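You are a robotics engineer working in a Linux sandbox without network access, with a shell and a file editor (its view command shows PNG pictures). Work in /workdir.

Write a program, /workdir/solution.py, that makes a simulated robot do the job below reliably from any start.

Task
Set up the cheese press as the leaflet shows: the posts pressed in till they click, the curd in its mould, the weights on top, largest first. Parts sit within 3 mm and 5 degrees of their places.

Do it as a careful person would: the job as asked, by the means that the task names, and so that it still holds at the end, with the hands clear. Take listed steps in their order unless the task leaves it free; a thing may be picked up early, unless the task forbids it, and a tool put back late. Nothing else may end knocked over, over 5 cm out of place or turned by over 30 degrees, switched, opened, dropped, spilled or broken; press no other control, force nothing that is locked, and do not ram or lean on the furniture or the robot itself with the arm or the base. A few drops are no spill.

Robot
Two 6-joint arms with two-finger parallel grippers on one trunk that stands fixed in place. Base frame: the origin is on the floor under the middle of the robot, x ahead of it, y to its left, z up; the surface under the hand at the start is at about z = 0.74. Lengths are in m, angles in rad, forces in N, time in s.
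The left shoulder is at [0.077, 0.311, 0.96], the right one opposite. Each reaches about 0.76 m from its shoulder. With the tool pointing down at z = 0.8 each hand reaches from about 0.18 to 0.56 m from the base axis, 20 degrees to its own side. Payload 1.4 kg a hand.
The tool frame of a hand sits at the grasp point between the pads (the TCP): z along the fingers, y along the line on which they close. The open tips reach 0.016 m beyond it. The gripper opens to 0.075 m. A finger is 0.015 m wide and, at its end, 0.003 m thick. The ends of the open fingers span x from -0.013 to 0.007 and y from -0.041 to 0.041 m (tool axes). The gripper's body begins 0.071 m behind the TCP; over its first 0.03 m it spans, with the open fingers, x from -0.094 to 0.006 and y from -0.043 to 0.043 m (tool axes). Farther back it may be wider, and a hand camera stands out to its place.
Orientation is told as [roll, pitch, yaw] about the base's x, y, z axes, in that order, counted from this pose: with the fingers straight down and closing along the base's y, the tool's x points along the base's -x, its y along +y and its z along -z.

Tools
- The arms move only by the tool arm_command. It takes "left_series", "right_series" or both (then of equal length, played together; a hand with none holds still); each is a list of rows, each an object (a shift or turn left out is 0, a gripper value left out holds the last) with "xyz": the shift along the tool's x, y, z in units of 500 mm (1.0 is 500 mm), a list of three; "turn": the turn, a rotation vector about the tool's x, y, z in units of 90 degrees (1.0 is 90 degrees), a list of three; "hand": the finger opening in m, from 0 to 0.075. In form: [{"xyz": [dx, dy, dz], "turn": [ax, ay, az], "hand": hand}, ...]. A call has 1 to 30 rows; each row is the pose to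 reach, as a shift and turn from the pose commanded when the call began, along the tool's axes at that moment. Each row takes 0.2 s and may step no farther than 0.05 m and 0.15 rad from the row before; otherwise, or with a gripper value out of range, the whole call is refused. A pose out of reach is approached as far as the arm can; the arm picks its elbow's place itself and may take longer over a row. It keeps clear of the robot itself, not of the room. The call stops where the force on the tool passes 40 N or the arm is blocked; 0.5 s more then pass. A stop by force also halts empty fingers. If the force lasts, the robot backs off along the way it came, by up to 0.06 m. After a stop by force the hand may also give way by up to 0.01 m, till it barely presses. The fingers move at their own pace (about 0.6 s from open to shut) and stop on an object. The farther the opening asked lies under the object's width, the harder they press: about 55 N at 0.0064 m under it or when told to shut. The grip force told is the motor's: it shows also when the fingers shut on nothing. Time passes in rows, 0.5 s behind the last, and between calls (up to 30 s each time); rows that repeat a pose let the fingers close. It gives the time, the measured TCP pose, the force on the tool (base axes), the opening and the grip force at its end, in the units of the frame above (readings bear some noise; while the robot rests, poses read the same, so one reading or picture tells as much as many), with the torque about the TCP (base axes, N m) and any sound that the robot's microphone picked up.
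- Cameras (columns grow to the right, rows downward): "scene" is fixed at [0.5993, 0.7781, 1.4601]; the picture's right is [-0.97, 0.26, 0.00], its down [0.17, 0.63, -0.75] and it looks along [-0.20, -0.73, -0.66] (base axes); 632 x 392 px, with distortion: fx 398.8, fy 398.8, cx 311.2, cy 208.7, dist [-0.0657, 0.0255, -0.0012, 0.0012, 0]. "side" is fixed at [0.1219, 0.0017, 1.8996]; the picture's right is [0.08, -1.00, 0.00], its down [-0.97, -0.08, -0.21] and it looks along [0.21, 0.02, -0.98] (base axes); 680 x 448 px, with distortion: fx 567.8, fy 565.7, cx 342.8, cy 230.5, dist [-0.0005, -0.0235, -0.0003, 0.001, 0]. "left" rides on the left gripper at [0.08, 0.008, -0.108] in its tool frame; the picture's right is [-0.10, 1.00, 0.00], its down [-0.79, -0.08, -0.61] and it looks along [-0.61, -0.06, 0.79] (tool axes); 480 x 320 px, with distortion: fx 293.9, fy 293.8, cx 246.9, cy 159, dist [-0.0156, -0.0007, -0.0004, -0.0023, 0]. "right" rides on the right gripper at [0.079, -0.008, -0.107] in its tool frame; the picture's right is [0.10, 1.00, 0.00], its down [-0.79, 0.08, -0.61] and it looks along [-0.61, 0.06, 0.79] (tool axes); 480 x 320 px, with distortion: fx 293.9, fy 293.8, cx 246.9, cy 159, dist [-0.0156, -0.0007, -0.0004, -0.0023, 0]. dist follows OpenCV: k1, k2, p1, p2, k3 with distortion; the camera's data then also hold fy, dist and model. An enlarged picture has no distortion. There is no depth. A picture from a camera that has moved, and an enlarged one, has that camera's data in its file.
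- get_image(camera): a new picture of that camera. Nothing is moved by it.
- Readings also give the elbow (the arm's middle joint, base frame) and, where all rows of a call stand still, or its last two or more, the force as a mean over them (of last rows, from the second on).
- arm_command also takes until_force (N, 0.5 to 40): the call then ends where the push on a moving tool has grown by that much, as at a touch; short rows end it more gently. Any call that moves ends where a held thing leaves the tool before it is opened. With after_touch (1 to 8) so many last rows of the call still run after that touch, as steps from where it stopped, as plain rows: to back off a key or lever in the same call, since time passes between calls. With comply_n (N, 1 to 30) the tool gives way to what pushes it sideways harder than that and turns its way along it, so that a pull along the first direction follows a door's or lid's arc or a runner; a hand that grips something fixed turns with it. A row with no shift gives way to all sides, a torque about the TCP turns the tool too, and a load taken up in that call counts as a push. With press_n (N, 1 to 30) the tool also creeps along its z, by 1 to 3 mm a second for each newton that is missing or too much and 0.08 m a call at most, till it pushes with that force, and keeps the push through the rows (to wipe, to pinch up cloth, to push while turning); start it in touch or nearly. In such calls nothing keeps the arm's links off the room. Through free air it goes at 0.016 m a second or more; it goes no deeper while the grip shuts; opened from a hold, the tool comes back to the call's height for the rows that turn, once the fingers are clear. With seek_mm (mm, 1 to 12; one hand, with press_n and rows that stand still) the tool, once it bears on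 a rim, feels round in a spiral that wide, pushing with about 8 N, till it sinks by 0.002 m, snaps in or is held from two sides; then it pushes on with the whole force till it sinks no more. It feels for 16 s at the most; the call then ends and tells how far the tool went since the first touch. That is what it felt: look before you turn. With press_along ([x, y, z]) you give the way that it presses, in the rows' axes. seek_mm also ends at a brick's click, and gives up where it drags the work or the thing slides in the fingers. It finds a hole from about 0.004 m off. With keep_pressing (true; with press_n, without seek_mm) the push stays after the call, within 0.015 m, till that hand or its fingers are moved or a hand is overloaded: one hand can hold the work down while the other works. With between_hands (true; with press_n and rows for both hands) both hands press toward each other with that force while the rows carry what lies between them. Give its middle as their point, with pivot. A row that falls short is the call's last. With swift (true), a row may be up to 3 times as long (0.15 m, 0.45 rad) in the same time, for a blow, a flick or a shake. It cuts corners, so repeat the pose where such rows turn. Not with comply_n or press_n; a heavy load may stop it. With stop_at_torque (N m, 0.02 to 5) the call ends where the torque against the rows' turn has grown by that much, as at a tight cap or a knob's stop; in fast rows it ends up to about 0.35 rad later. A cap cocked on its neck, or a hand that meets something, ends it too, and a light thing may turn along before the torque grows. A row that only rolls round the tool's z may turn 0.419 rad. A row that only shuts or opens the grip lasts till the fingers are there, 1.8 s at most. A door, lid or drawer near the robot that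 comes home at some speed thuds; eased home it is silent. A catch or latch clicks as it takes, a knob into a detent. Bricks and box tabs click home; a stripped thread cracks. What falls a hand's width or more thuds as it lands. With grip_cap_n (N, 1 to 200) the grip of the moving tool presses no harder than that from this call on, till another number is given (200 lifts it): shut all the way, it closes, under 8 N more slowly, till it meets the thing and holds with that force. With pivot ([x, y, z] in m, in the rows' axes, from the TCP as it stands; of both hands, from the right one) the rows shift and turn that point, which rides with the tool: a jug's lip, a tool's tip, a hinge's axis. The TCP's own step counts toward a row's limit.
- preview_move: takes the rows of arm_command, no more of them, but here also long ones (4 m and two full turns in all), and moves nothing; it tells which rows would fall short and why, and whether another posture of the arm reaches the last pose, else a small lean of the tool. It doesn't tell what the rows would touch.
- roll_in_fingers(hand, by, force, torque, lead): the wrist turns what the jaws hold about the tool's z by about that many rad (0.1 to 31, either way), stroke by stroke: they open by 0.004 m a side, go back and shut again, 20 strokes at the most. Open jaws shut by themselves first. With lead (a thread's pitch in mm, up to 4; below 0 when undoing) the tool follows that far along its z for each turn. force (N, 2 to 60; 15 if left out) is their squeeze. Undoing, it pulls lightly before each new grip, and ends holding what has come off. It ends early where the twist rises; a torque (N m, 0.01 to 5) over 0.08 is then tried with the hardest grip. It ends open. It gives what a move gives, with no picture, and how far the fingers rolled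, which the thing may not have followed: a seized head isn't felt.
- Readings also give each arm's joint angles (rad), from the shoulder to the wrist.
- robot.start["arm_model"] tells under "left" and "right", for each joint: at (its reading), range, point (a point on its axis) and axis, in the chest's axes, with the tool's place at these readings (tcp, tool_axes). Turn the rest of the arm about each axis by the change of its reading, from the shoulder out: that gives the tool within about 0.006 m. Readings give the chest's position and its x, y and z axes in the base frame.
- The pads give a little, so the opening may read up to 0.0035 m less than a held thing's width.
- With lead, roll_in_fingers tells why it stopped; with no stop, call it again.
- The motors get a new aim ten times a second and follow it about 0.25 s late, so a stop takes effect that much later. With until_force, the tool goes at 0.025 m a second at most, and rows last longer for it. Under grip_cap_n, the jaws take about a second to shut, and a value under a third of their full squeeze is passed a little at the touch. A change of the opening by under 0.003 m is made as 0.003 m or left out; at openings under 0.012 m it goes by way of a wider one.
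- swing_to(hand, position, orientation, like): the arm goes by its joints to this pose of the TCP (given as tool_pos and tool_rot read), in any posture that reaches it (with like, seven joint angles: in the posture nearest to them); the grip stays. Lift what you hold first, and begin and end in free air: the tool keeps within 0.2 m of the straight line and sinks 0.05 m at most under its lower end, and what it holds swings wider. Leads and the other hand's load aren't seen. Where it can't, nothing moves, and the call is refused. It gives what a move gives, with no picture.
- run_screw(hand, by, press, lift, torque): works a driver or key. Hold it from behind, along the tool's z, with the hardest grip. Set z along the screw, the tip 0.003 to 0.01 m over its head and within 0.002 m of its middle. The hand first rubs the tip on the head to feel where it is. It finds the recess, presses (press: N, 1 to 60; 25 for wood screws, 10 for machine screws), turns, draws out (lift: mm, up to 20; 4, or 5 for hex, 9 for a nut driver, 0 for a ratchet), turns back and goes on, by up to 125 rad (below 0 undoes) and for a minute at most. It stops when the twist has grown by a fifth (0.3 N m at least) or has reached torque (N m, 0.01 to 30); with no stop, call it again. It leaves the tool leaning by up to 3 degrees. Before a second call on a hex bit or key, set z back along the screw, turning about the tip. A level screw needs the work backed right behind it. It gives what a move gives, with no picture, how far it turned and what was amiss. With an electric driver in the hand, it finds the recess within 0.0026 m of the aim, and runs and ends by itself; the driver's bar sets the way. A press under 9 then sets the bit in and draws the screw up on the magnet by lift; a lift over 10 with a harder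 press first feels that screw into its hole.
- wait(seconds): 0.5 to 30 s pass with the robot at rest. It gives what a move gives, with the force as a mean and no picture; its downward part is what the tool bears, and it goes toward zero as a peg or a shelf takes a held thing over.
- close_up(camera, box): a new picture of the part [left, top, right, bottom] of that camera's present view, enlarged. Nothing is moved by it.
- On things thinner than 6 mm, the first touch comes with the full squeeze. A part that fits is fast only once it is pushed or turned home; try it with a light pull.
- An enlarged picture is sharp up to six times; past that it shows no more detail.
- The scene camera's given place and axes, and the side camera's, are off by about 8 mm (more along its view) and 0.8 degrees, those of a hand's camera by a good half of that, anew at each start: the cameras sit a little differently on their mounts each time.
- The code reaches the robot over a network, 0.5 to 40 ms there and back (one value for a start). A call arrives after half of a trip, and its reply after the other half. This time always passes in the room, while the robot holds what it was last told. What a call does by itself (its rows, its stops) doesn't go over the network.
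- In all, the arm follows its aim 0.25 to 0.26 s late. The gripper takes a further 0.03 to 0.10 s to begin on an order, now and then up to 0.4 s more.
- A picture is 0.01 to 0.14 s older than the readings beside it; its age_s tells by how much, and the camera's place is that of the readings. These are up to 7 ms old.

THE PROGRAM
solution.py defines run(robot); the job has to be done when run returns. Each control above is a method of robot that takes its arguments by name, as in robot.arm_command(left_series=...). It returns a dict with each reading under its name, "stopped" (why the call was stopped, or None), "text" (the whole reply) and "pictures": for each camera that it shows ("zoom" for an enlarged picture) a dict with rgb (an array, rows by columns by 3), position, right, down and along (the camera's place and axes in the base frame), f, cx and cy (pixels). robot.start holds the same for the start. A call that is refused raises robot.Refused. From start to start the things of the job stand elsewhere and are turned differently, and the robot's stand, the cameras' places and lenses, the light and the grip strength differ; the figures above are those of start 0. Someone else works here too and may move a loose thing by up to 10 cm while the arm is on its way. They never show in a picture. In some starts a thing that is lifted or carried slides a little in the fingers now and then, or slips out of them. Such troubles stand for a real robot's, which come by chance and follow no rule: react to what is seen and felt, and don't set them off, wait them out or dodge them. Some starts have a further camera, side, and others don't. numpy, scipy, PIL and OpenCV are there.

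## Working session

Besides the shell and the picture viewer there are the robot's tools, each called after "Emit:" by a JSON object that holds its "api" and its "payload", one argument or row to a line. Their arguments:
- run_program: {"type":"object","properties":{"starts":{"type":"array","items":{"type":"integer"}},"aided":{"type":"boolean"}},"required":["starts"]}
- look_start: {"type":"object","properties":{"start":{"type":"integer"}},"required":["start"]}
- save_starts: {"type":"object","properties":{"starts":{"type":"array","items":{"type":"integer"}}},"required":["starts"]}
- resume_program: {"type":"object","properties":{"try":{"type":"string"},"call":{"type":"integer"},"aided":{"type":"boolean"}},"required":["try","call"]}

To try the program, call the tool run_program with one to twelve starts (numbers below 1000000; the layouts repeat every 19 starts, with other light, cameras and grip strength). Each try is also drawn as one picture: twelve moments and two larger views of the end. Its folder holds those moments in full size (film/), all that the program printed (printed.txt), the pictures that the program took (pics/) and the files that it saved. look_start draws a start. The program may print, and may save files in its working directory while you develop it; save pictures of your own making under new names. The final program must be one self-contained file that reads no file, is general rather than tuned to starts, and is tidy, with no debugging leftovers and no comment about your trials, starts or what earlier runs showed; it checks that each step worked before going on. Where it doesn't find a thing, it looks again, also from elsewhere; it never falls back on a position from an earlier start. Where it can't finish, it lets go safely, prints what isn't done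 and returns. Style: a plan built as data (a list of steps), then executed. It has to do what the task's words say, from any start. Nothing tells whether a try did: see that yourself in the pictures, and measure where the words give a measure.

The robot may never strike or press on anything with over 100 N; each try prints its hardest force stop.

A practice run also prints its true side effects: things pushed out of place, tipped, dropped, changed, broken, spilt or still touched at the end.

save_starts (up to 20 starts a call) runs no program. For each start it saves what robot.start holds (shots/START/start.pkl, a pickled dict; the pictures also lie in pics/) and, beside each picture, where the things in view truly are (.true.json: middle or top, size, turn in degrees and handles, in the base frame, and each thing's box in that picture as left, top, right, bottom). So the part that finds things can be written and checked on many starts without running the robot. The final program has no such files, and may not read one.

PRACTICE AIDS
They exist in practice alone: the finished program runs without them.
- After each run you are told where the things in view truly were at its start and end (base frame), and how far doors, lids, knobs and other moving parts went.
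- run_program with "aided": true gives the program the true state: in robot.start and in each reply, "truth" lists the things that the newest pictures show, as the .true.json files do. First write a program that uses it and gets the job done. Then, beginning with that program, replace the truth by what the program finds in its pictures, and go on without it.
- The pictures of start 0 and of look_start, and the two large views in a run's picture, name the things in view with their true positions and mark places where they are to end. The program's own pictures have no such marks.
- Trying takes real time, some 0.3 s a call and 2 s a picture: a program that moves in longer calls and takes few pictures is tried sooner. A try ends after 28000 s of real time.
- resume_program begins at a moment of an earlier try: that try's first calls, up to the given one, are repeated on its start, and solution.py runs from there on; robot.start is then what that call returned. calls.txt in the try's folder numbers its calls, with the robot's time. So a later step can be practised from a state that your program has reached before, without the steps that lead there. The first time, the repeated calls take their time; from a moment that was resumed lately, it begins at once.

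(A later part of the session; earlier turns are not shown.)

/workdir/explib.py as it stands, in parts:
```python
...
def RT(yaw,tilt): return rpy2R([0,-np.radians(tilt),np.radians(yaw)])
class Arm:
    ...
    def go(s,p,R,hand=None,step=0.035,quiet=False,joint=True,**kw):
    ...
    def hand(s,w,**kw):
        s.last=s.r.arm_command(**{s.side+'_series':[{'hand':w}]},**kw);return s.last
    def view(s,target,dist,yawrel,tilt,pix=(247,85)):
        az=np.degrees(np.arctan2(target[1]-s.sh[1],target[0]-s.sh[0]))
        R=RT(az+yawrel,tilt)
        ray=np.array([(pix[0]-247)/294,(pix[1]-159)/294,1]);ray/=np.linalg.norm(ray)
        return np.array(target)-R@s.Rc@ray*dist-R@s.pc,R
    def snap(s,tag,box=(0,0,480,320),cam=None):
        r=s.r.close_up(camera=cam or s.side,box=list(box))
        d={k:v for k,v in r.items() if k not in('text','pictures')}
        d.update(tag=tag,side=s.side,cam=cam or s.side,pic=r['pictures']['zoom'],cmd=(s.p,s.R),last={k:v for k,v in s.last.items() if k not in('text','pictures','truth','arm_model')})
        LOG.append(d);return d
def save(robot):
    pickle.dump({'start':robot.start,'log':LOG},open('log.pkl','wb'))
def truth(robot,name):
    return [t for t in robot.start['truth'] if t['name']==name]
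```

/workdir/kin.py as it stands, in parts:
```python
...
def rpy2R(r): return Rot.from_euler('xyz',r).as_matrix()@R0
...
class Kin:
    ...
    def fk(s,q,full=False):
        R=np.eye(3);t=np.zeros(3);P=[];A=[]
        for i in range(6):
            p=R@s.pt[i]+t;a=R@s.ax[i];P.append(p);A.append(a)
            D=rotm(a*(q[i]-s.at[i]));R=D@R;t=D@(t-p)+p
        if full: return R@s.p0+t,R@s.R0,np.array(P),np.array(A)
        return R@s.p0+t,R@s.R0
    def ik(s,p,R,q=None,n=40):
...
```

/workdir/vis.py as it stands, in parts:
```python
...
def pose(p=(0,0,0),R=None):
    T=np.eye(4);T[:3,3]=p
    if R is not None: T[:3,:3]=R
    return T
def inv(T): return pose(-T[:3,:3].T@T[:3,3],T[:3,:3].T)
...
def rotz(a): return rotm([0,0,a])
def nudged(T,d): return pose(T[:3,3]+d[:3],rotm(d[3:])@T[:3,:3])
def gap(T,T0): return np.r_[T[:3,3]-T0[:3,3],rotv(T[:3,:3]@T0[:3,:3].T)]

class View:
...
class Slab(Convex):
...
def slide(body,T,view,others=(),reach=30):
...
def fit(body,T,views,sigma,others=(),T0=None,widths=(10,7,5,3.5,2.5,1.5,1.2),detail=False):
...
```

View /workdir/v/a.png

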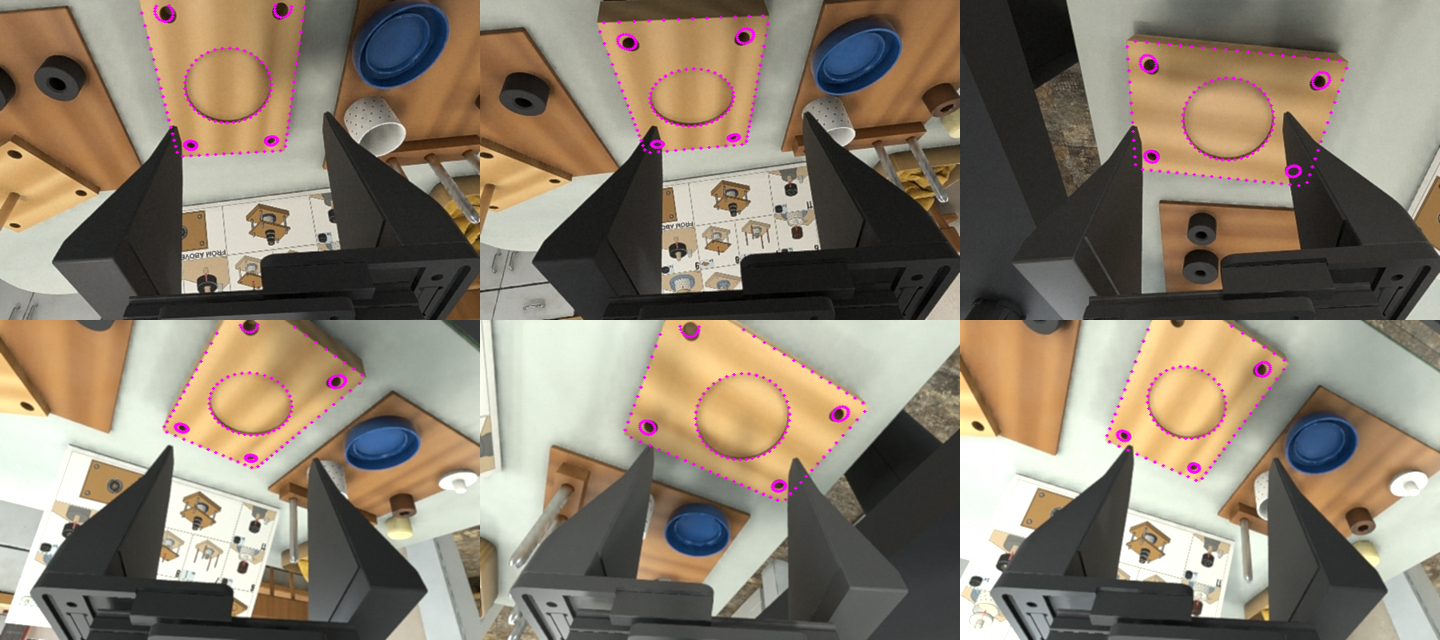

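```bash
cd /workdir; cat > t3.py <<'E'
import pickle,time
from vis import *
np.set_printoptions(precision=3,suppress=True,linewidth=170)
rings=[[0,0,0.049,1]]+[[a*0.086,b*0.056,0.0075,1] for a in(1,-1) for b in(1,-1)]
D=[pickle.load(open(f'runs/004_start{s}/log.pkl','rb')) for s in (0,1,7)]
V=[]
for d in D:
    t=d['start']['truth'][0];Tb=pose([*t['centre'][:2],0.74],rotz(np.radians(t['yaw'])))
    for x in [x for x in d['log'] if x['tag']=='cal'][::2]:
        v=View(x['pic']);V.append([v,slide(Slab(0.21,0.15,0.035,rings),Tb,v,reach=44)])
for it in range(5):
    base=Slab(0.21,0.15,0.035,rings);acc={k:[] for k in range(9)};Q=[]
    for e in V:
        v,T=e
        T,H,q,det=fit(base,T,[v],[.05]*3+[.2]*3,detail=True,widths=(10,7,5,3.5,2.5));e[1]=T;Q.append(q)
        if q<0.55: continue
        _,P,uv,nrm,tag,r,m,g,w=det[0];go=g@T[:3,:3]
        for k in range(9):
            i=(tag==k)&(m>2)&(np.abs(r)<4)
            if k<4:
                n=np.array([(0,1,0),(-1,0,0),(0,-1,0),(1,0,0)][k]);acc[k]+=list(r[i]/(go[i]@n))
            else:
                c=np.array(rings[k-4]);N=(P[i,:2]-c[:2])/c[2]
                acc[k]+=list(np.c_[go[i,:2],(go[i,:2]*N).sum(1),r[i]])
    print(np.median(Q),[round(np.median(acc[k])*1e3,2) for k in range(4)])
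    for k in range(4,9):
        A=np.array(acc[k]);w=np.ones(len(A))
        for _ in range(5):
            x=np.linalg.lstsq(A[:,:3]*w[:,None],A[:,3]*w,rcond=None)[0];w=1/np.sqrt(1+((A[:,3]-A[:,:3]@x)/0.4)**2)
        rings[k-4][:3]=list(np.array(rings[k-4][:3])+x)
    print(np.array(rings)[:,:3].ravel()*1e3)
E
python3 t3.py
```

```text
0.5877413546905073 [np.float64(1.5), np.float64(2.26), np.float64(1.54), np.float64(2.3)]
[  0.089   0.109  49.939  83.956  53.561   6.547  83.944 -53.286   6.6   -83.986  53.549   6.436 -83.983 -53.146   6.343]
0.9240288568257492 [np.float64(0.84), np.float64(1.35), np.float64(0.78), np.float64(1.38)]
[  0.102   0.096  49.575  83.242  52.743   6.843  83.232 -52.594   6.859 -83.26   52.891   6.723 -83.246 -52.579   6.687]
0.9717514124293786 [np.float64(0.38), np.float64(0.78), np.float64(0.37), np.float64(0.85)]
[  0.091   0.079  49.331  82.799  52.401   6.866  82.807 -52.321   6.869 -82.825  52.597   6.721 -82.803 -52.328   6.689]
0.9766049868317543 [np.float64(0.18), np.float64(0.43), np.float64(0.19), np.float64(0.5)]
[  0.074   0.069  49.187  82.525  52.241   6.864  82.549 -52.196   6.863 -82.569  52.439   6.713 -82.534 -52.2     6.678]
0.9776424668227947 [np.float64(0.08), np.float64(0.23), np.float64(0.1), np.float64(0.29)]
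[  0.059   0.06   49.099  82.356  52.154   6.861  82.387 -52.131   6.858 -82.413  52.349   6.703 -82.369 -52.129   6.668]
```

```bash
cd /workdir; cat > t4.py <<'E'
import pickle,time
from vis import *
from kin import Kin,rpy2R,J
base=Slab(0.21,0.15,0.035,[[0,0,0.049,1]]+[[a*0.082,b*0.052,0.0067,1] for a in(1,-1) for b in(1,-1)])
out={}
for s in (0,1,7):
    d=pickle.load(open(f'runs/004_start{s}/log.pkl','rb'));st=d['start']
    t=st['truth'][0];Tb=pose([*t['centre'][:2],0.74],rotz(np.radians(t['yaw'])))
    for side in('left','right'):
        k=Kin(st,side);X=inv(pose(st[side+'_tool_pos'],rpy2R(st[side+'_tool_rot'])))@View(st['pictures'][side]).told
        rec=[]
        for x in d['log']:
            if x['side']!=side: continue
            v=View(x['pic']);T=slide(base,Tb,v,reach=44)
            T,H,q,n=fit(base,T,[v],[.05]*3+[.2]*3,widths=(14,10,7,5,3.5,2.5,1.5,1.2,1.2))
            tool=v.told@inv(X);qq,e=k.ik(tool[:3,3],tool[:3,:3],np.array(x['last'][side+'_joint angles'])[J])
            rec.append(dict(tag=x['tag'],q=qq,qr=np.array(x['last'][side+'_joint angles'])[J],rel=inv(v.told)@T,qual=q,n=n,H=H,T=T,told=v.told,cmd=x['cmd']))
        out[s,side]=dict(k=k,X=X,Tb=Tb,rec=rec)
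pickle.dump(out,open('cal.pkl','wb'))
E
python3 t4.py; cat > t5.py <<'E'
import pickle
from vis import *
from scipy.optimize import least_squares
np.set_printoptions(precision=2,suppress=True,linewidth=190)
out=pickle.load(open('cal.pkl','rb'))
def grav(k,q):
    p,R,P,A=k.fk(q,True)
    pts=[((P[1]+P[2])/2,1.47,2),((P[2]+P[3])/2,0.98,3),((P[3]+P[4])/2,0.47,4),(P[5],0.4,5),(P[5]+R[:,2]*0.04,0.7,6)]
    return np.array([sum(np.cross(c-P[j],[0,0,-9.81*m])@A[j] for c,m,l in pts if l>j) for j in range(6)])
for key,o in out.items():
    k,X,Tb=o['k'],o['X'],o['Tb'];rec=[r for r in o['rec'] if r['tag']=='cal' and r['qual']>0.7]
    G=np.array([grav(k,r['q']) for r in rec])
    print(key,len(rec),'X',X[:3,3]*1e3,'q diff',np.abs([r['q']-r['qr'] for r in rec]).mean(0)*1e3)
    prev=np.array([rec[0]['q']]+[r['q'] for r in rec[:-1]]);S=np.sign(np.array([r['q'] for r in rec])-prev)
    def res(x,mode,raw=False):
        e=[]
        B=nudged(Tb,np.r_[x[12:14],0,0,0,x[14]])
        for r,g,sg in zip(rec,G,S):
            dq=x[:6]+(mode>=1)*x[15:21]*g+(mode>=2)*x[21:27]*np.tanh(g/0.1)+(mode>=3)*x[27:33]*sg
            C=pose(*k.fk(r['q']+dq))@nudged(X,x[6:12])
            e.append(gap(C@r['rel'],B))
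        e=np.array(e)
        if raw: return e
        return np.r_[(e/([1e-3]*3+[0.004]*3)).ravel(),x[:6]/0.05,x[6:9]/0.004,x[9:12]/0.007,x[12:14]/0.0005,x[14]/0.005,x[15:]/0.02]
    for mode in (0,1,2,3):
        x=least_squares(res,np.zeros(33),args=(mode,),loss='soft_l1').x;e=res(x,mode,True)
        print(' mode',mode,'rms',np.sqrt((e**2).mean(0))*([1e3]*3+[57.3]*3),'off',x[:6]*57.3,'mount',x[6:9]*1e3,x[9:12]*57.3)
        if mode in(1,3):print('        comp',x[15:21]*57.3,'gsign',x[21:27]*57.3,'dir',x[27:33]*57.3)
print(G.mean(0),G.std(0))
E
python3 t5.py
```

```text
(0, 'left') 30 X [  79.1     8.08 -108.83] q diff [1.54 1.25 1.75 1.58 1.19 2.06]
 mode 0 rms [1.25 0.67 0.78 0.18 0.15 0.16] off [-0.66  0.35  0.85  2.89 -0.28 -0.92] mount [-0.17 -3.05 -5.68] [-0.22 -0.35  0.07]
 mode 1 rms [1.13 0.82 0.76 0.2  0.12 0.16] off [-1.02  1.34 -0.11  3.58 -0.27 -0.98] mount [ 0.01 -3.   -2.78] [-0.2  -0.42  0.07]
        comp [-0.   -0.05 -0.09  0.58  0.11  0.  ] gsign [0. 0. 0. 0. 0. 0.] dir [0. 0. 0. 0. 0. 0.]
 mode 2 rms [1.05 0.82 0.77 0.2  0.12 0.16] off [-1.02  1.15 -0.12  3.32 -0.26 -0.98] mount [ 0.01 -2.98 -2.99] [-0.19 -0.42  0.07]
 mode 3 rms [0.84 0.8  0.8  0.18 0.12 0.11] off [-1.17  1.51 -0.65  3.32 -0.26 -1.11] mount [ 0.09 -2.74 -3.36] [-0.17 -0.46  0.07]
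        comp [-0.   -0.05 -0.03  0.36 -0.2  -0.  ] gsign [ 0.    0.22 -0.1   0.37  0.04 -0.  ] dir [-0.16 -0.01  0.04  0.02 -0.08 -0.14]
(0, 'right') 30 X [  79.81   -9.17 -107.28] q diff [1.27 4.23 5.04 1.56 0.83 2.03]
 mode 0 rms [0.75 1.   1.09 0.17 0.14 0.15] off [ 0.57  0.14  0.06  0.55  1.56 -1.56] mount [ 9.28  1.7  -8.1 ] [ 0.63 -0.17 -0.07]
 mode 1 rms [0.54 1.04 1.07 0.18 0.15 0.15] off [ 0.61  0.79 -3.13  1.15  1.59 -1.5 ] mount [ 9.24  1.77 -5.62] [ 0.6  -0.16 -0.07]
        comp [-0.   -0.03  0.39  0.14 -0.39  0.  ] gsign [0. 0. 0. 0. 0. 0.] dir [0. 0. 0. 0. 0. 0.]
 mode 2 rms [0.53 1.   1.07 0.17 0.15 0.15] off [ 0.61  0.65 -2.83  0.87  1.6  -1.51] mount [ 9.16  1.77 -5.77] [ 0.6  -0.19 -0.07]
 mode 3 rms [0.49 0.66 1.07 0.15 0.13 0.13] off [ 0.61  0.88 -2.43  0.73  1.61 -1.47] mount [ 9.53  1.62 -6.58] [ 0.6  -0.24 -0.07]
        comp [ 0.   -0.04  0.33 -0.08 -1.28  0.  ] gsign [-0.    0.14 -0.31  0.32  0.19  0.  ] dir [-0.16  0.   -0.03 -0.03 -0.09 -0.14]
(1, 'left') 30 X [  79.92    8.42 -108.94] q diff [1.42 1.92 2.78 1.01 1.28 0.94]
 mode 0 rms [0.71 0.62 0.91 0.15 0.17 0.12] off [ 1.67 -0.45  0.48 -3.03  2.52  1.95] mount [ 8.08 -3.29 -4.31] [0.04 0.15 0.03]
 mode 1 rms [0.73 0.58 0.81 0.15 0.19 0.12] off [ 1.98 -1.3   1.91 -3.55  2.52  2.13] mount [ 8.06 -3.44 -6.17] [0.04 0.19 0.03]
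        comp [ 0.    0.09 -0.13  0.63 -0.03  0.  ] gsign [0. 0. 0. 0. 0. 0.] dir [0. 0. 0. 0. 0. 0.]
 mode 2 rms [0.71 0.59 0.8  0.14 0.19 0.12] off [ 1.98 -1.09  1.74 -3.68  2.53  2.12] mount [ 8.07 -3.42 -6.26] [0.05 0.19 0.03]
 mode 3 rms [0.7  0.56 0.81 0.13 0.18 0.1 ] off [ 2.06 -1.17  1.84 -3.91  2.54  2.13] mount [ 8.2  -3.35 -7.32] [0.05 0.17 0.03]
        comp [ 0.    0.1  -0.11  0.5   0.   -0.  ] gsign [ 0.   -0.18  0.25  0.15  0.01 -0.  ] dir [-0.05 -0.07 -0.03  0.01  0.01 -0.01]
(1, 'right') 30 X [  78.68   -8.43 -107.59] q diff [3.69 2.89 4.47 1.42 1.14 2.78]
 mode 0 rms [1.51 1.12 1.35 0.14 0.31 0.17] off [-3.3   0.81  1.1   3.75 -0.95 -2.72] mount [ 0.15 -1.13 -0.37] [ 0.4  -0.06 -0.02]
 mode 1 rms [1.13 1.25 1.1  0.18 0.19 0.17] off [ -2.49   2.89 -10.26   4.99  -0.69  -2.85] mount [ 0.09 -1.89  2.21] [ 0.21 -0.1  -0.  ]
        comp [ 0.   -0.05  1.59 -0.47 -1.54 -0.  ] gsign [0. 0. 0. 0. 0. 0.] dir [0. 0. 0. 0. 0. 0.]
 mode 2 rms [1.03 1.26 1.1  0.2  0.16 0.17] off [-2.49  2.58 -9.77  4.55 -0.69 -2.93] mount [ 0.09 -2.01  2.38] [ 0.22 -0.15 -0.  ]
 mode 3 rms [0.83 1.12 1.11 0.2  0.17 0.15] off [ -2.49   2.81 -10.21   4.58  -0.72  -2.9 ] mount [ 0.54 -1.8   1.89] [ 0.24 -0.15 -0.01]
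        comp [-0.   -0.06  1.64 -0.82 -2.15 -0.  ] gsign [ 0.    0.33 -0.48  0.56  0.2  -0.  ] dir [-0.12  0.01  0.01 -0.02 -0.01 -0.06]
(7, 'left') 30 X [  80.18    7.21 -108.78] q diff [1.43 2.41 3.43 1.91 0.68 1.67]
 mode 0 rms [0.98 0.86 1.39 0.27 0.18 0.15] off [-0.21 -0.06  0.63 -0.15 -0.17 -1.59] mount [-5.78 -0.13 -1.16] [-0.01 -0.27  0.03]
 mode 1 rms [0.87 0.93 1.31 0.28 0.16 0.15] off [-0.22 -0.08  2.21 -0.11 -0.18 -1.61] mount [-5.48 -0.2  -0.09] [-0.02 -0.32  0.03]
        comp [-0.    0.   -0.35  0.69  0.11  0.  ] gsign [0. 0. 0. 0. 0. 0.] dir [0. 0. 0. 0. 0. 0.]
 mode 2 rms [0.85 0.84 1.31 0.28 0.17 0.15] off [-0.24 -0.06  2.01 -0.42 -0.19 -1.6 ] mount [-5.49 -0.35  0.13] [-0.02 -0.37  0.03]
 mode 3 rms [0.76 0.71 1.33 0.23 0.15 0.13] off [-0.2  -0.01  1.79 -0.17 -0.16 -1.59] mount [-5.01 -0.05  0.07] [-0.01 -0.39  0.02]
        comp [-0.    0.01 -0.35  0.6  -0.53  0.  ] gsign [-0.   -0.    0.25  0.22  0.13  0.  ] dir [-0.14 -0.04 -0.   -0.04 -0.13 -0.15]
(7, 'right') 29 X [  80.2    -6.74 -107.44] q diff [1.1  3.6  6.46 2.46 0.77 1.25]
 mode 0 rms [1.04 0.81 1.05 0.22 0.18 0.13] off [ 0.52  0.24 -0.03 -0.86  0.36 -6.82] mount [ 0.83  1.96 -3.44] [-0.27 -0.17 -0.09]
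 mode 1 rms [1.   0.79 1.04 0.22 0.17 0.13] off [ 0.51  0.13 -0.49 -0.72  0.35 -6.82] mount [ 1.08  2.05 -2.41] [-0.27 -0.19 -0.1 ]
        comp [-0.    0.02  0.03  0.41  0.1   0.  ] gsign [0. 0. 0. 0. 0. 0.] dir [0. 0. 0. 0. 0. 0.]
 mode 2 rms [1.03 0.76 1.04 0.21 0.17 0.13] off [ 0.52  0.12 -0.33 -0.39  0.36 -6.83] mount [ 1.04  2.05 -2.12] [-0.26 -0.25 -0.1 ]
 mode 3 rms [0.8  0.6  1.   0.2  0.16 0.13] off [ 0.5   0.14 -0.86 -0.06  0.37 -6.75] mount [ 1.52  2.37 -2.03] [-0.25 -0.24 -0.1 ]
        comp [-0.    0.02  0.09  0.32 -0.36  0.  ] gsign [ 0.    0.02 -0.13 -0.47  0.13  0.  ] dir [-0.11 -0.05 -0.07 -0.08 -0.07 -0.1 ]
[ 0.    8.7   5.39  0.33  0.02 -0.  ] [0.   1.56 0.13 0.13 0.16 0.  ]
```

```bash
cd /workdir; cat > t6.py <<'E'
import pickle
from vis import *
from kin import Kin,rpy2R,J
np.set_printoptions(precision=2,suppress=True,linewidth=190)
out=pickle.load(open('cal.pkl','rb'))
for s in (0,1):
  d=pickle.load(open(f'runs/004_start{s}/log.pkl','rb'));st=d['start']
  for side in ('left','right'):
    k=Kin(st,side);E=[];F=[]
    for x in d['log']:
        if x['side']!=side or x['tag']!='cal': continue
        l=x['last'];T=pose(l[side+'_tool_pos'],rpy2R(l[side+'_tool_rot']))
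        E.append(gap(inv(T)@View(x['pic']).told,out[s,side]['X']))
        F.append(gap(pose(*k.fk(np.array(l[side+'_joint angles'])[J])),T))
    u=[1e3]*3+[57.3]*3
    print(s,side,'X',np.mean(E,0)*u,np.std(E,0)*u,'FK',np.mean(F,0)*u,np.std(F,0)*u)
for key in [(0,'left'),(1,'right')]:
    o=out[key];X=o['X'];rec=[r for r in o['rec'] if r['tag'] in('step','rot')]
    tr=lambda r:o['Tb']@inv(r['rel'])@inv(X)
    for r in rec[::2]:
        a=gap(r['told']@inv(X),rec[0]['told']@inv(X))*u;b=gap(tr(r),tr(rec[0]))*u
        print(r['tag'],'read',a,' true-read',b-a)
E
python3 t6.py
```

```text
0 left X [ 0.36  0.21 -0.02  0.05  0.01  0.03] [0.46 0.28 0.17 0.05 0.04 0.04] FK [-0.02  0.04 -0.17  0.01  0.    0.01] [0.31 0.27 0.3  0.04 0.08 0.06]
0 right X [ 0.46  0.98  0.03 -0.02 -0.02  0.03] [0.47 0.88 0.23 0.04 0.06 0.04] FK [ 0.11  0.05 -0.19  0.02 -0.01  0.05] [0.25 0.21 0.27 0.06 0.06 0.06]
1 left X [ 0.21 -0.59 -0.04 -0.01  0.05  0.01] [0.3  0.43 0.15 0.05 0.07 0.05] FK [-0.04  0.11  0.06  0.   -0.02  0.02] [0.2  0.24 0.24 0.05 0.06 0.07]
1 right X [ 1.35 -0.49 -0.26  0.03  0.07  0.02] [0.86 0.38 0.27 0.06 0.05 0.05] FK [ 0.07  0.17 -0.    0.02 -0.01  0.04] [0.25 0.22 0.19 0.05 0.06 0.06]
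step read [0. 0. 0. 0. 0. 0.]  true-read [0. 0. 0. 0. 0. 0.]
step read [ 3.82 -0.3   0.47 -0.19 -0.11  0.1 ]  true-read [ 0.29 -0.2  -0.07 -0.04 -0.04 -0.08]
step read [ 5.83 -0.58  1.11 -0.14 -0.02  0.14]  true-read [ 0.81  0.46 -0.11  0.04  0.05  0.13]
step read [ 1.65  0.66 -1.91  0.38  0.49  0.04]  true-read [ 1.8   1.27 -0.02  0.1   0.11  0.25]
step read [-1.28  1.77 -1.85  0.33  0.5   0.03]  true-read [ 1.52  0.99 -0.57  0.03  0.04  0.21]
step read [-2.3   4.73 -1.88  0.35  0.5   0.16]  true-read [0.39 0.12 0.05 0.12 0.08 0.07]
step read [-2.84  6.34 -1.79  0.41  0.53  0.17]  true-read [ 0.85 -0.37  0.47  0.26  0.14  0.04]
step read [-0.95  2.44  0.9  -0.12  0.06  0.04]  true-read [ 1.32  1.3  -0.04 -0.01 -0.03  0.21]
step read [-0.5   0.39  2.96 -0.2   0.02  0.02]  true-read [ 1.78  1.43  0.04 -0.06  0.01  0.24]
step read [-1.18  0.33  5.95 -0.06  0.13  0.02]  true-read [ 1.84  1.21 -0.31 -0.04  0.05  0.24]
step read [-0.9   0.32  7.34 -0.07  0.15  0.03]  true-read [ 1.63  1.27 -0.04  0.02  0.09  0.21]
step read [-0.37 -0.    4.73 -0.15  0.08  0.04]  true-read [ 1.3   1.28 -0.13 -0.    0.07  0.19]
rot read [-0.92 -0.71  2.21 -0.79  0.59 -0.12]  true-read [ 0.44  0.28 -0.24 -0.01 -0.08  0.13]
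rot read [-2.58 -0.78  0.59 -1.99  2.16 -0.56]  true-read [ 0.17  0.18 -0.23  0.06  0.02  0.27]
rot read [-1.27 -0.12  0.78 -0.99  1.3  -0.11]  true-read [ 1.42  1.17  0.12 -0.06  0.03  0.38]
rot read [-1.4  -0.62  1.37  0.3   0.93  0.09]  true-read [ 1.7   1.2   0.22 -0.03 -0.02  0.35]
rot read [-0.6  -0.21  0.12  1.75  2.08  0.27]  true-read [ 1.52  0.39  0.31 -0.06 -0.05  0.19]
rot read [-1.48  0.43 -2.5   1.09  1.25  0.13]  true-read [ 1.1   0.53 -0.09  0.07  0.01  0.23]
rot read [-1.72 -0.06 -1.78  0.31  0.46 -0.78]  true-read [ 1.62  1.22 -0.41 -0.14  0.16  0.19]
rot read [-1.9  -0.15 -1.81  0.5   0.22 -2.64]  true-read [ 1.62  1.49 -0.61 -0.17  0.18  0.31]
rot read [-1.82 -0.11 -1.68  0.36  0.28 -1.21]  true-read [ 1.2   0.45 -0.35 -0.2   0.09  0.09]
step read [0. 0. 0. 0. 0. 0.]  true-read [0. 0. 0. 0. 0. 0.]
step read [ 4.59 -0.49 -0.9   0.02 -0.09 -0.03]  true-read [-0.77  0.47  0.22 -0.05 -0.07 -0.07]
step read [ 5.33 -0.09 -0.69  0.01 -0.13 -0.01]  true-read [-0.17 -0.    0.22 -0.09 -0.07 -0.12]
step read [ 2.94 -0.34 -1.3  -0.13 -0.    0.11]  true-read [ 1.09 -0.62 -0.25 -0.14 -0.12 -0.3 ]
step read [-0.41  0.25 -3.4  -0.37  0.2   0.19]  true-read [ 1.05 -1.17  0.17 -0.05 -0.06 -0.31]
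step read [ 0.29  5.48 -1.15  0.18 -0.1   0.24]  true-read [ 1.18 -0.9   0.15 -0.15 -0.17 -0.34]
step read [ 0.28  7.12 -0.41  0.23 -0.06  0.21]  true-read [ 1.13 -0.53  0.02 -0.13 -0.05 -0.21]
step read [-1.36  2.33 -3.05 -0.32  0.24  0.06]  true-read [-0.16 -0.22  0.18 -0.1  -0.01 -0.03]
step read [-2.24  0.26 -2.45 -0.37  0.26  0.08]  true-read [-0.11  0.34  0.11 -0.21 -0.14 -0.09]
step read [-2.08 -0.55  0.59 -0.5   0.35  0.08]  true-read [-0.23  0.41 -0.07 -0.09 -0.08 -0.09]
step read [-1.61  0.31  2.11 -0.34  0.24  0.09]  true-read [-0.65  0.45  0.21 -0.26 -0.22 -0.16]
step read [-1.71  0.39 -0.38 -0.24  0.16  0.1 ]  true-read [ 0.23 -0.02  0.29 -0.14 -0.06 -0.08]
rot read [-1.1   0.16 -1.96 -0.59 -0.56  0.  ]  true-read [ 1.35 -0.84 -0.31  0.08  0.15 -0.15]
rot read [-0.54 -0.13 -2.73 -1.52 -2.08 -0.46]  true-read [ 1.29 -1.11 -0.24 -0.11 -0.01  0.04]
rot read [-1.16  0.16 -2.77 -0.73 -0.82 -0.07]  true-read [-0.34  0.24  0.15 -0.11 -0.16  0.08]
rot read [-0.78  0.28  0.2  -0.63  0.47 -0.12]  true-read [ 0.31  0.22  0.55  0.05 -0.03 -0.02]
rot read [-1.59  0.42 -0.44 -2.09  1.43 -0.04]  true-read [ 0.9  -0.02  1.27  0.07  0.06 -0.05]
rot read [-1.55  0.3  -3.21 -1.32  0.88 -0.06]  true-read [ 0.69 -0.32  0.44 -0.    0.08 -0.06]
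rot read [-1.4   0.06 -2.9  -0.18  0.3  -0.72]  true-read [-0.28  0.23 -0.24 -0.21 -0.07  0.1 ]
rot read [-1.93  0.52 -3.29 -0.12  0.54 -2.45]  true-read [-0.93  0.27  0.22 -0.22 -0.31 -0.06]
rot read [-2.06 -0.25 -2.06 -0.24  0.54 -1.28]  true-read [ 0.13 -0.03 -0.03 -0.05 -0.12 -0.19]
```

```bash
cd /workdir; cat explib.py > solution.py; cat >> solution.py <<'E'
CAL={'left':([-0.66,0.35,0.85,2.89,-0.28,-0.92],[-0.17,-3.05,-5.68]),'right':([0.57,0.14,0.06,0.55,1.56,-1.56],[9.28,1.7,-8.1])}
def gotrue(a,p,R,**k):
    q,e=a.ik(p,R)
    if e>1e-3: print('unreach',p);return False
    pp,RR=a.k.fk(q-np.radians(CAL[a.side][0]))
    return a.go(pp,RR,quiet=True,**k) is not None
def run(robot):
    A={s:Arm(robot,s) for s in('left','right')}
    park={'left':(np.array([0.25,0.42,1.02]),RT(20,15)),'right':(np.array([0.25,-0.42,1.02]),RT(-20,15))}
    for s in A: A[s].go(*park[s],quiet=True);A[s].pc=A[s].pc+np.array(CAL[s][1])/1e3
    def shoot(a,name,c,size,views):
        for dist,yaw,tilt in views:
            p,R=a.view(c,dist,yaw,tilt,pix=(247,70))
            if not gotrue(a,p+[0,0,0.0],R): continue
            h=size/dist*294*0.62
            a.snap(name,box=[int(247-1.5*h),max(0,int(70-h)),int(247+1.5*h),int(max(0,70-h)+2*h)])
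    L,Rr=A['left'],A['right']
    for name,size in(('whey dish',0.095),('cheese mould',0.075),('follower',0.055),('pusher block',0.05),('round of curd',0.06)):
        c=np.array(truth(robot,name)[0]['centre'])
        shoot(L,name,c,size,[(0.28,0,0),(0.3,0,35)] if name!='round of curd' else [(0.28,0,0),(0.33,0,40)])
    c=np.array(truth(robot,'press post')[0]['centre'])
    shoot(L,'posttop',c+[0,0,0.055],0.04,[(0.22,0,45),(0.22,0,10)])
    shoot(L,'postfoot',c+[0,0,-0.045],0.04,[(0.3,0,20)])
    L.go(*park['left'],quiet=True)
    for name,size in(('large press weight',0.065),('middle press weight',0.06),('small press weight',0.05)):
        c=np.array(truth(robot,name)[0]['centre'])
        shoot(Rr,name,c,size,[(0.28,0,0),(0.26,0,30)])
    c=np.array(truth(robot,'pressing plate')[0]['centre'])
    shoot(Rr,'plate',c+[0,0,-0.03],0.2,[(0.35,0,5),(0.35,30,25)])
    shoot(Rr,'peg',c+[0,0,0.03],0.04,[(0.25,0,40)])
    Rr.go(*park['right'],quiet=True)
    gotrue(L,np.array([0.33,0.12,0.95]),RT(0,10))
    gotrue(Rr,np.array([0.33,-0.12,1.0]),RT(90,60))
    for yaw,w in((0,0.075),(-45,0.075),(-90,0.075),(-90,0.014),(-90,0.0),(60,0.014)):
        gotrue(L,np.array([0.33,0.12,0.95]),RT(yaw,5));L.hand(w)
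        Rr.snap('grip');Rr.snap('grip',box=[150,60,350,200])
    save(robot)
E
```

```text
(no output)
```

Emit:
{"api": "run_program", "payload": {
  "starts": [0],
  "aided": true
}}

```text
start 0: the program ran to its end; ended at 85 s after 74 calls; force stops 0; side effects: none; picture: runs/005_start0/film.png
truly, at the start (base frame, m): cheese press base middle [0.355, -0.038, 0.757], turned 177.0 degrees; whey dish middle [0.329, 0.154, 0.76], turned 76.0 degrees; cheese mould middle [0.43, 0.147, 0.777], turned -90.0 degrees; round of curd middle [0.495, 0.408, 0.758], turned 69.0 degrees; follower middle [0.325, 0.328, 0.762], turned -54.0 degrees; pusher block middle [0.42, 0.32, 0.765], turned -103.0 degrees; pressing plate middle [0.515, -0.384, 0.799], turned 116.0 degrees; large press weight middle [0.33, -0.307, 0.762], turned -90.0 degrees; middle press weight middle [0.278, -0.441, 0.761], turned 25.0 degrees; small press weight middle [0.33, -0.218, 0.762], turned -90.0 degrees; press post middle [0.51, 0.32, 0.818], turned -90.0 degrees; press post middle [0.51, 0.26, 0.818], turned -90.0 degrees; press post middle [0.51, 0.2, 0.818], turned -90.0 degrees; press post middle [0.51, 0.14, 0.818], turned -90.0 degrees; right cheese board middle [0.405, -0.31, 0.744], turned -90.0 degrees; left cheese board middle [0.405, 0.23, 0.755], turned -90.0 degrees
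truly, at the end (base frame, m): cheese press base middle [0.355, -0.038, 0.757], turned 177.0 degrees; whey dish middle [0.329, 0.154, 0.76], turned 76.0 degrees; cheese mould middle [0.43, 0.147, 0.777], turned -90.0 degrees; round of curd middle [0.495, 0.408, 0.758], turned 69.0 degrees; follower middle [0.325, 0.328, 0.762], turned -54.0 degrees; pusher block middle [0.42, 0.32, 0.765], turned -103.0 degrees; pressing plate middle [0.515, -0.384, 0.799], turned 116.0 degrees; large press weight middle [0.33, -0.307, 0.762], turned -90.0 degrees; middle press weight middle [0.278, -0.441, 0.761], turned 25.0 degrees; small press weight middle [0.33, -0.218, 0.762], turned -90.0 degrees; press post middle [0.51, 0.32, 0.818], turned -90.0 degrees; press post middle [0.51, 0.26, 0.818], turned -90.0 degrees; press post middle [0.51, 0.2, 0.818], turned -90.0 degrees; press post middle [0.51, 0.14, 0.818], turned -90.0 degrees; left cheese board middle [0.405, 0.23, 0.755], turned -90.0 degrees; right cheese board middle [0.405, -0.31, 0.744], turned -90.0 degrees
```

```bash
cd /workdir; python3 -c "
import pickle,numpy as np
from PIL import Image
d=pickle.load(open('runs/005_start0/log.pkl','rb'))
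L=d['log'];print([(i,x['tag']) for i,x in enumerate(L)])
def M(L,f,c=3):
    ims=[np.pad(x['pic']['rgb'],((0,330),(0,490),(0,0)))[:320,:480] for x in L]
    while len(ims)%c: ims.append(ims[0]*0)
    Image.fromarray(np.vstack([np.hstack(ims[i:i+c]) for i in range(0,len(ims),c)])).save(f)
M(L[:12],'v/a.png');M([x for x in L[12:] if x['tag']!='grip'],'v/b.png');M([x for x in L if x['tag']=='grip'],'v/c.png')
"
```

```text
[(0, 'whey dish'), (1, 'whey dish'), (2, 'cheese mould'), (3, 'cheese mould'), (4, 'follower'), (5, 'follower'), (6, 'pusher block'), (7, 'pusher block'), (8, 'round of curd'), (9, 'round of curd'), (10, 'posttop'), (11, 'posttop'), (12, 'postfoot'), (13, 'large press weight'), (14, 'large press weight'), (15, 'middle press weight'), (16, 'middle press weight'), (17, 'small press weight'), (18, 'small press weight'), (19, 'plate'), (20, 'plate'), (21, 'peg'), (22, 'grip'), (23, 'grip'), (24, 'grip'), (25, 'grip'), (26, 'grip'), (27, 'grip'), (28, 'grip'), (29, 'grip'), (30, 'grip'), (31, 'grip'), (32, 'grip'), (33, 'grip')]
```

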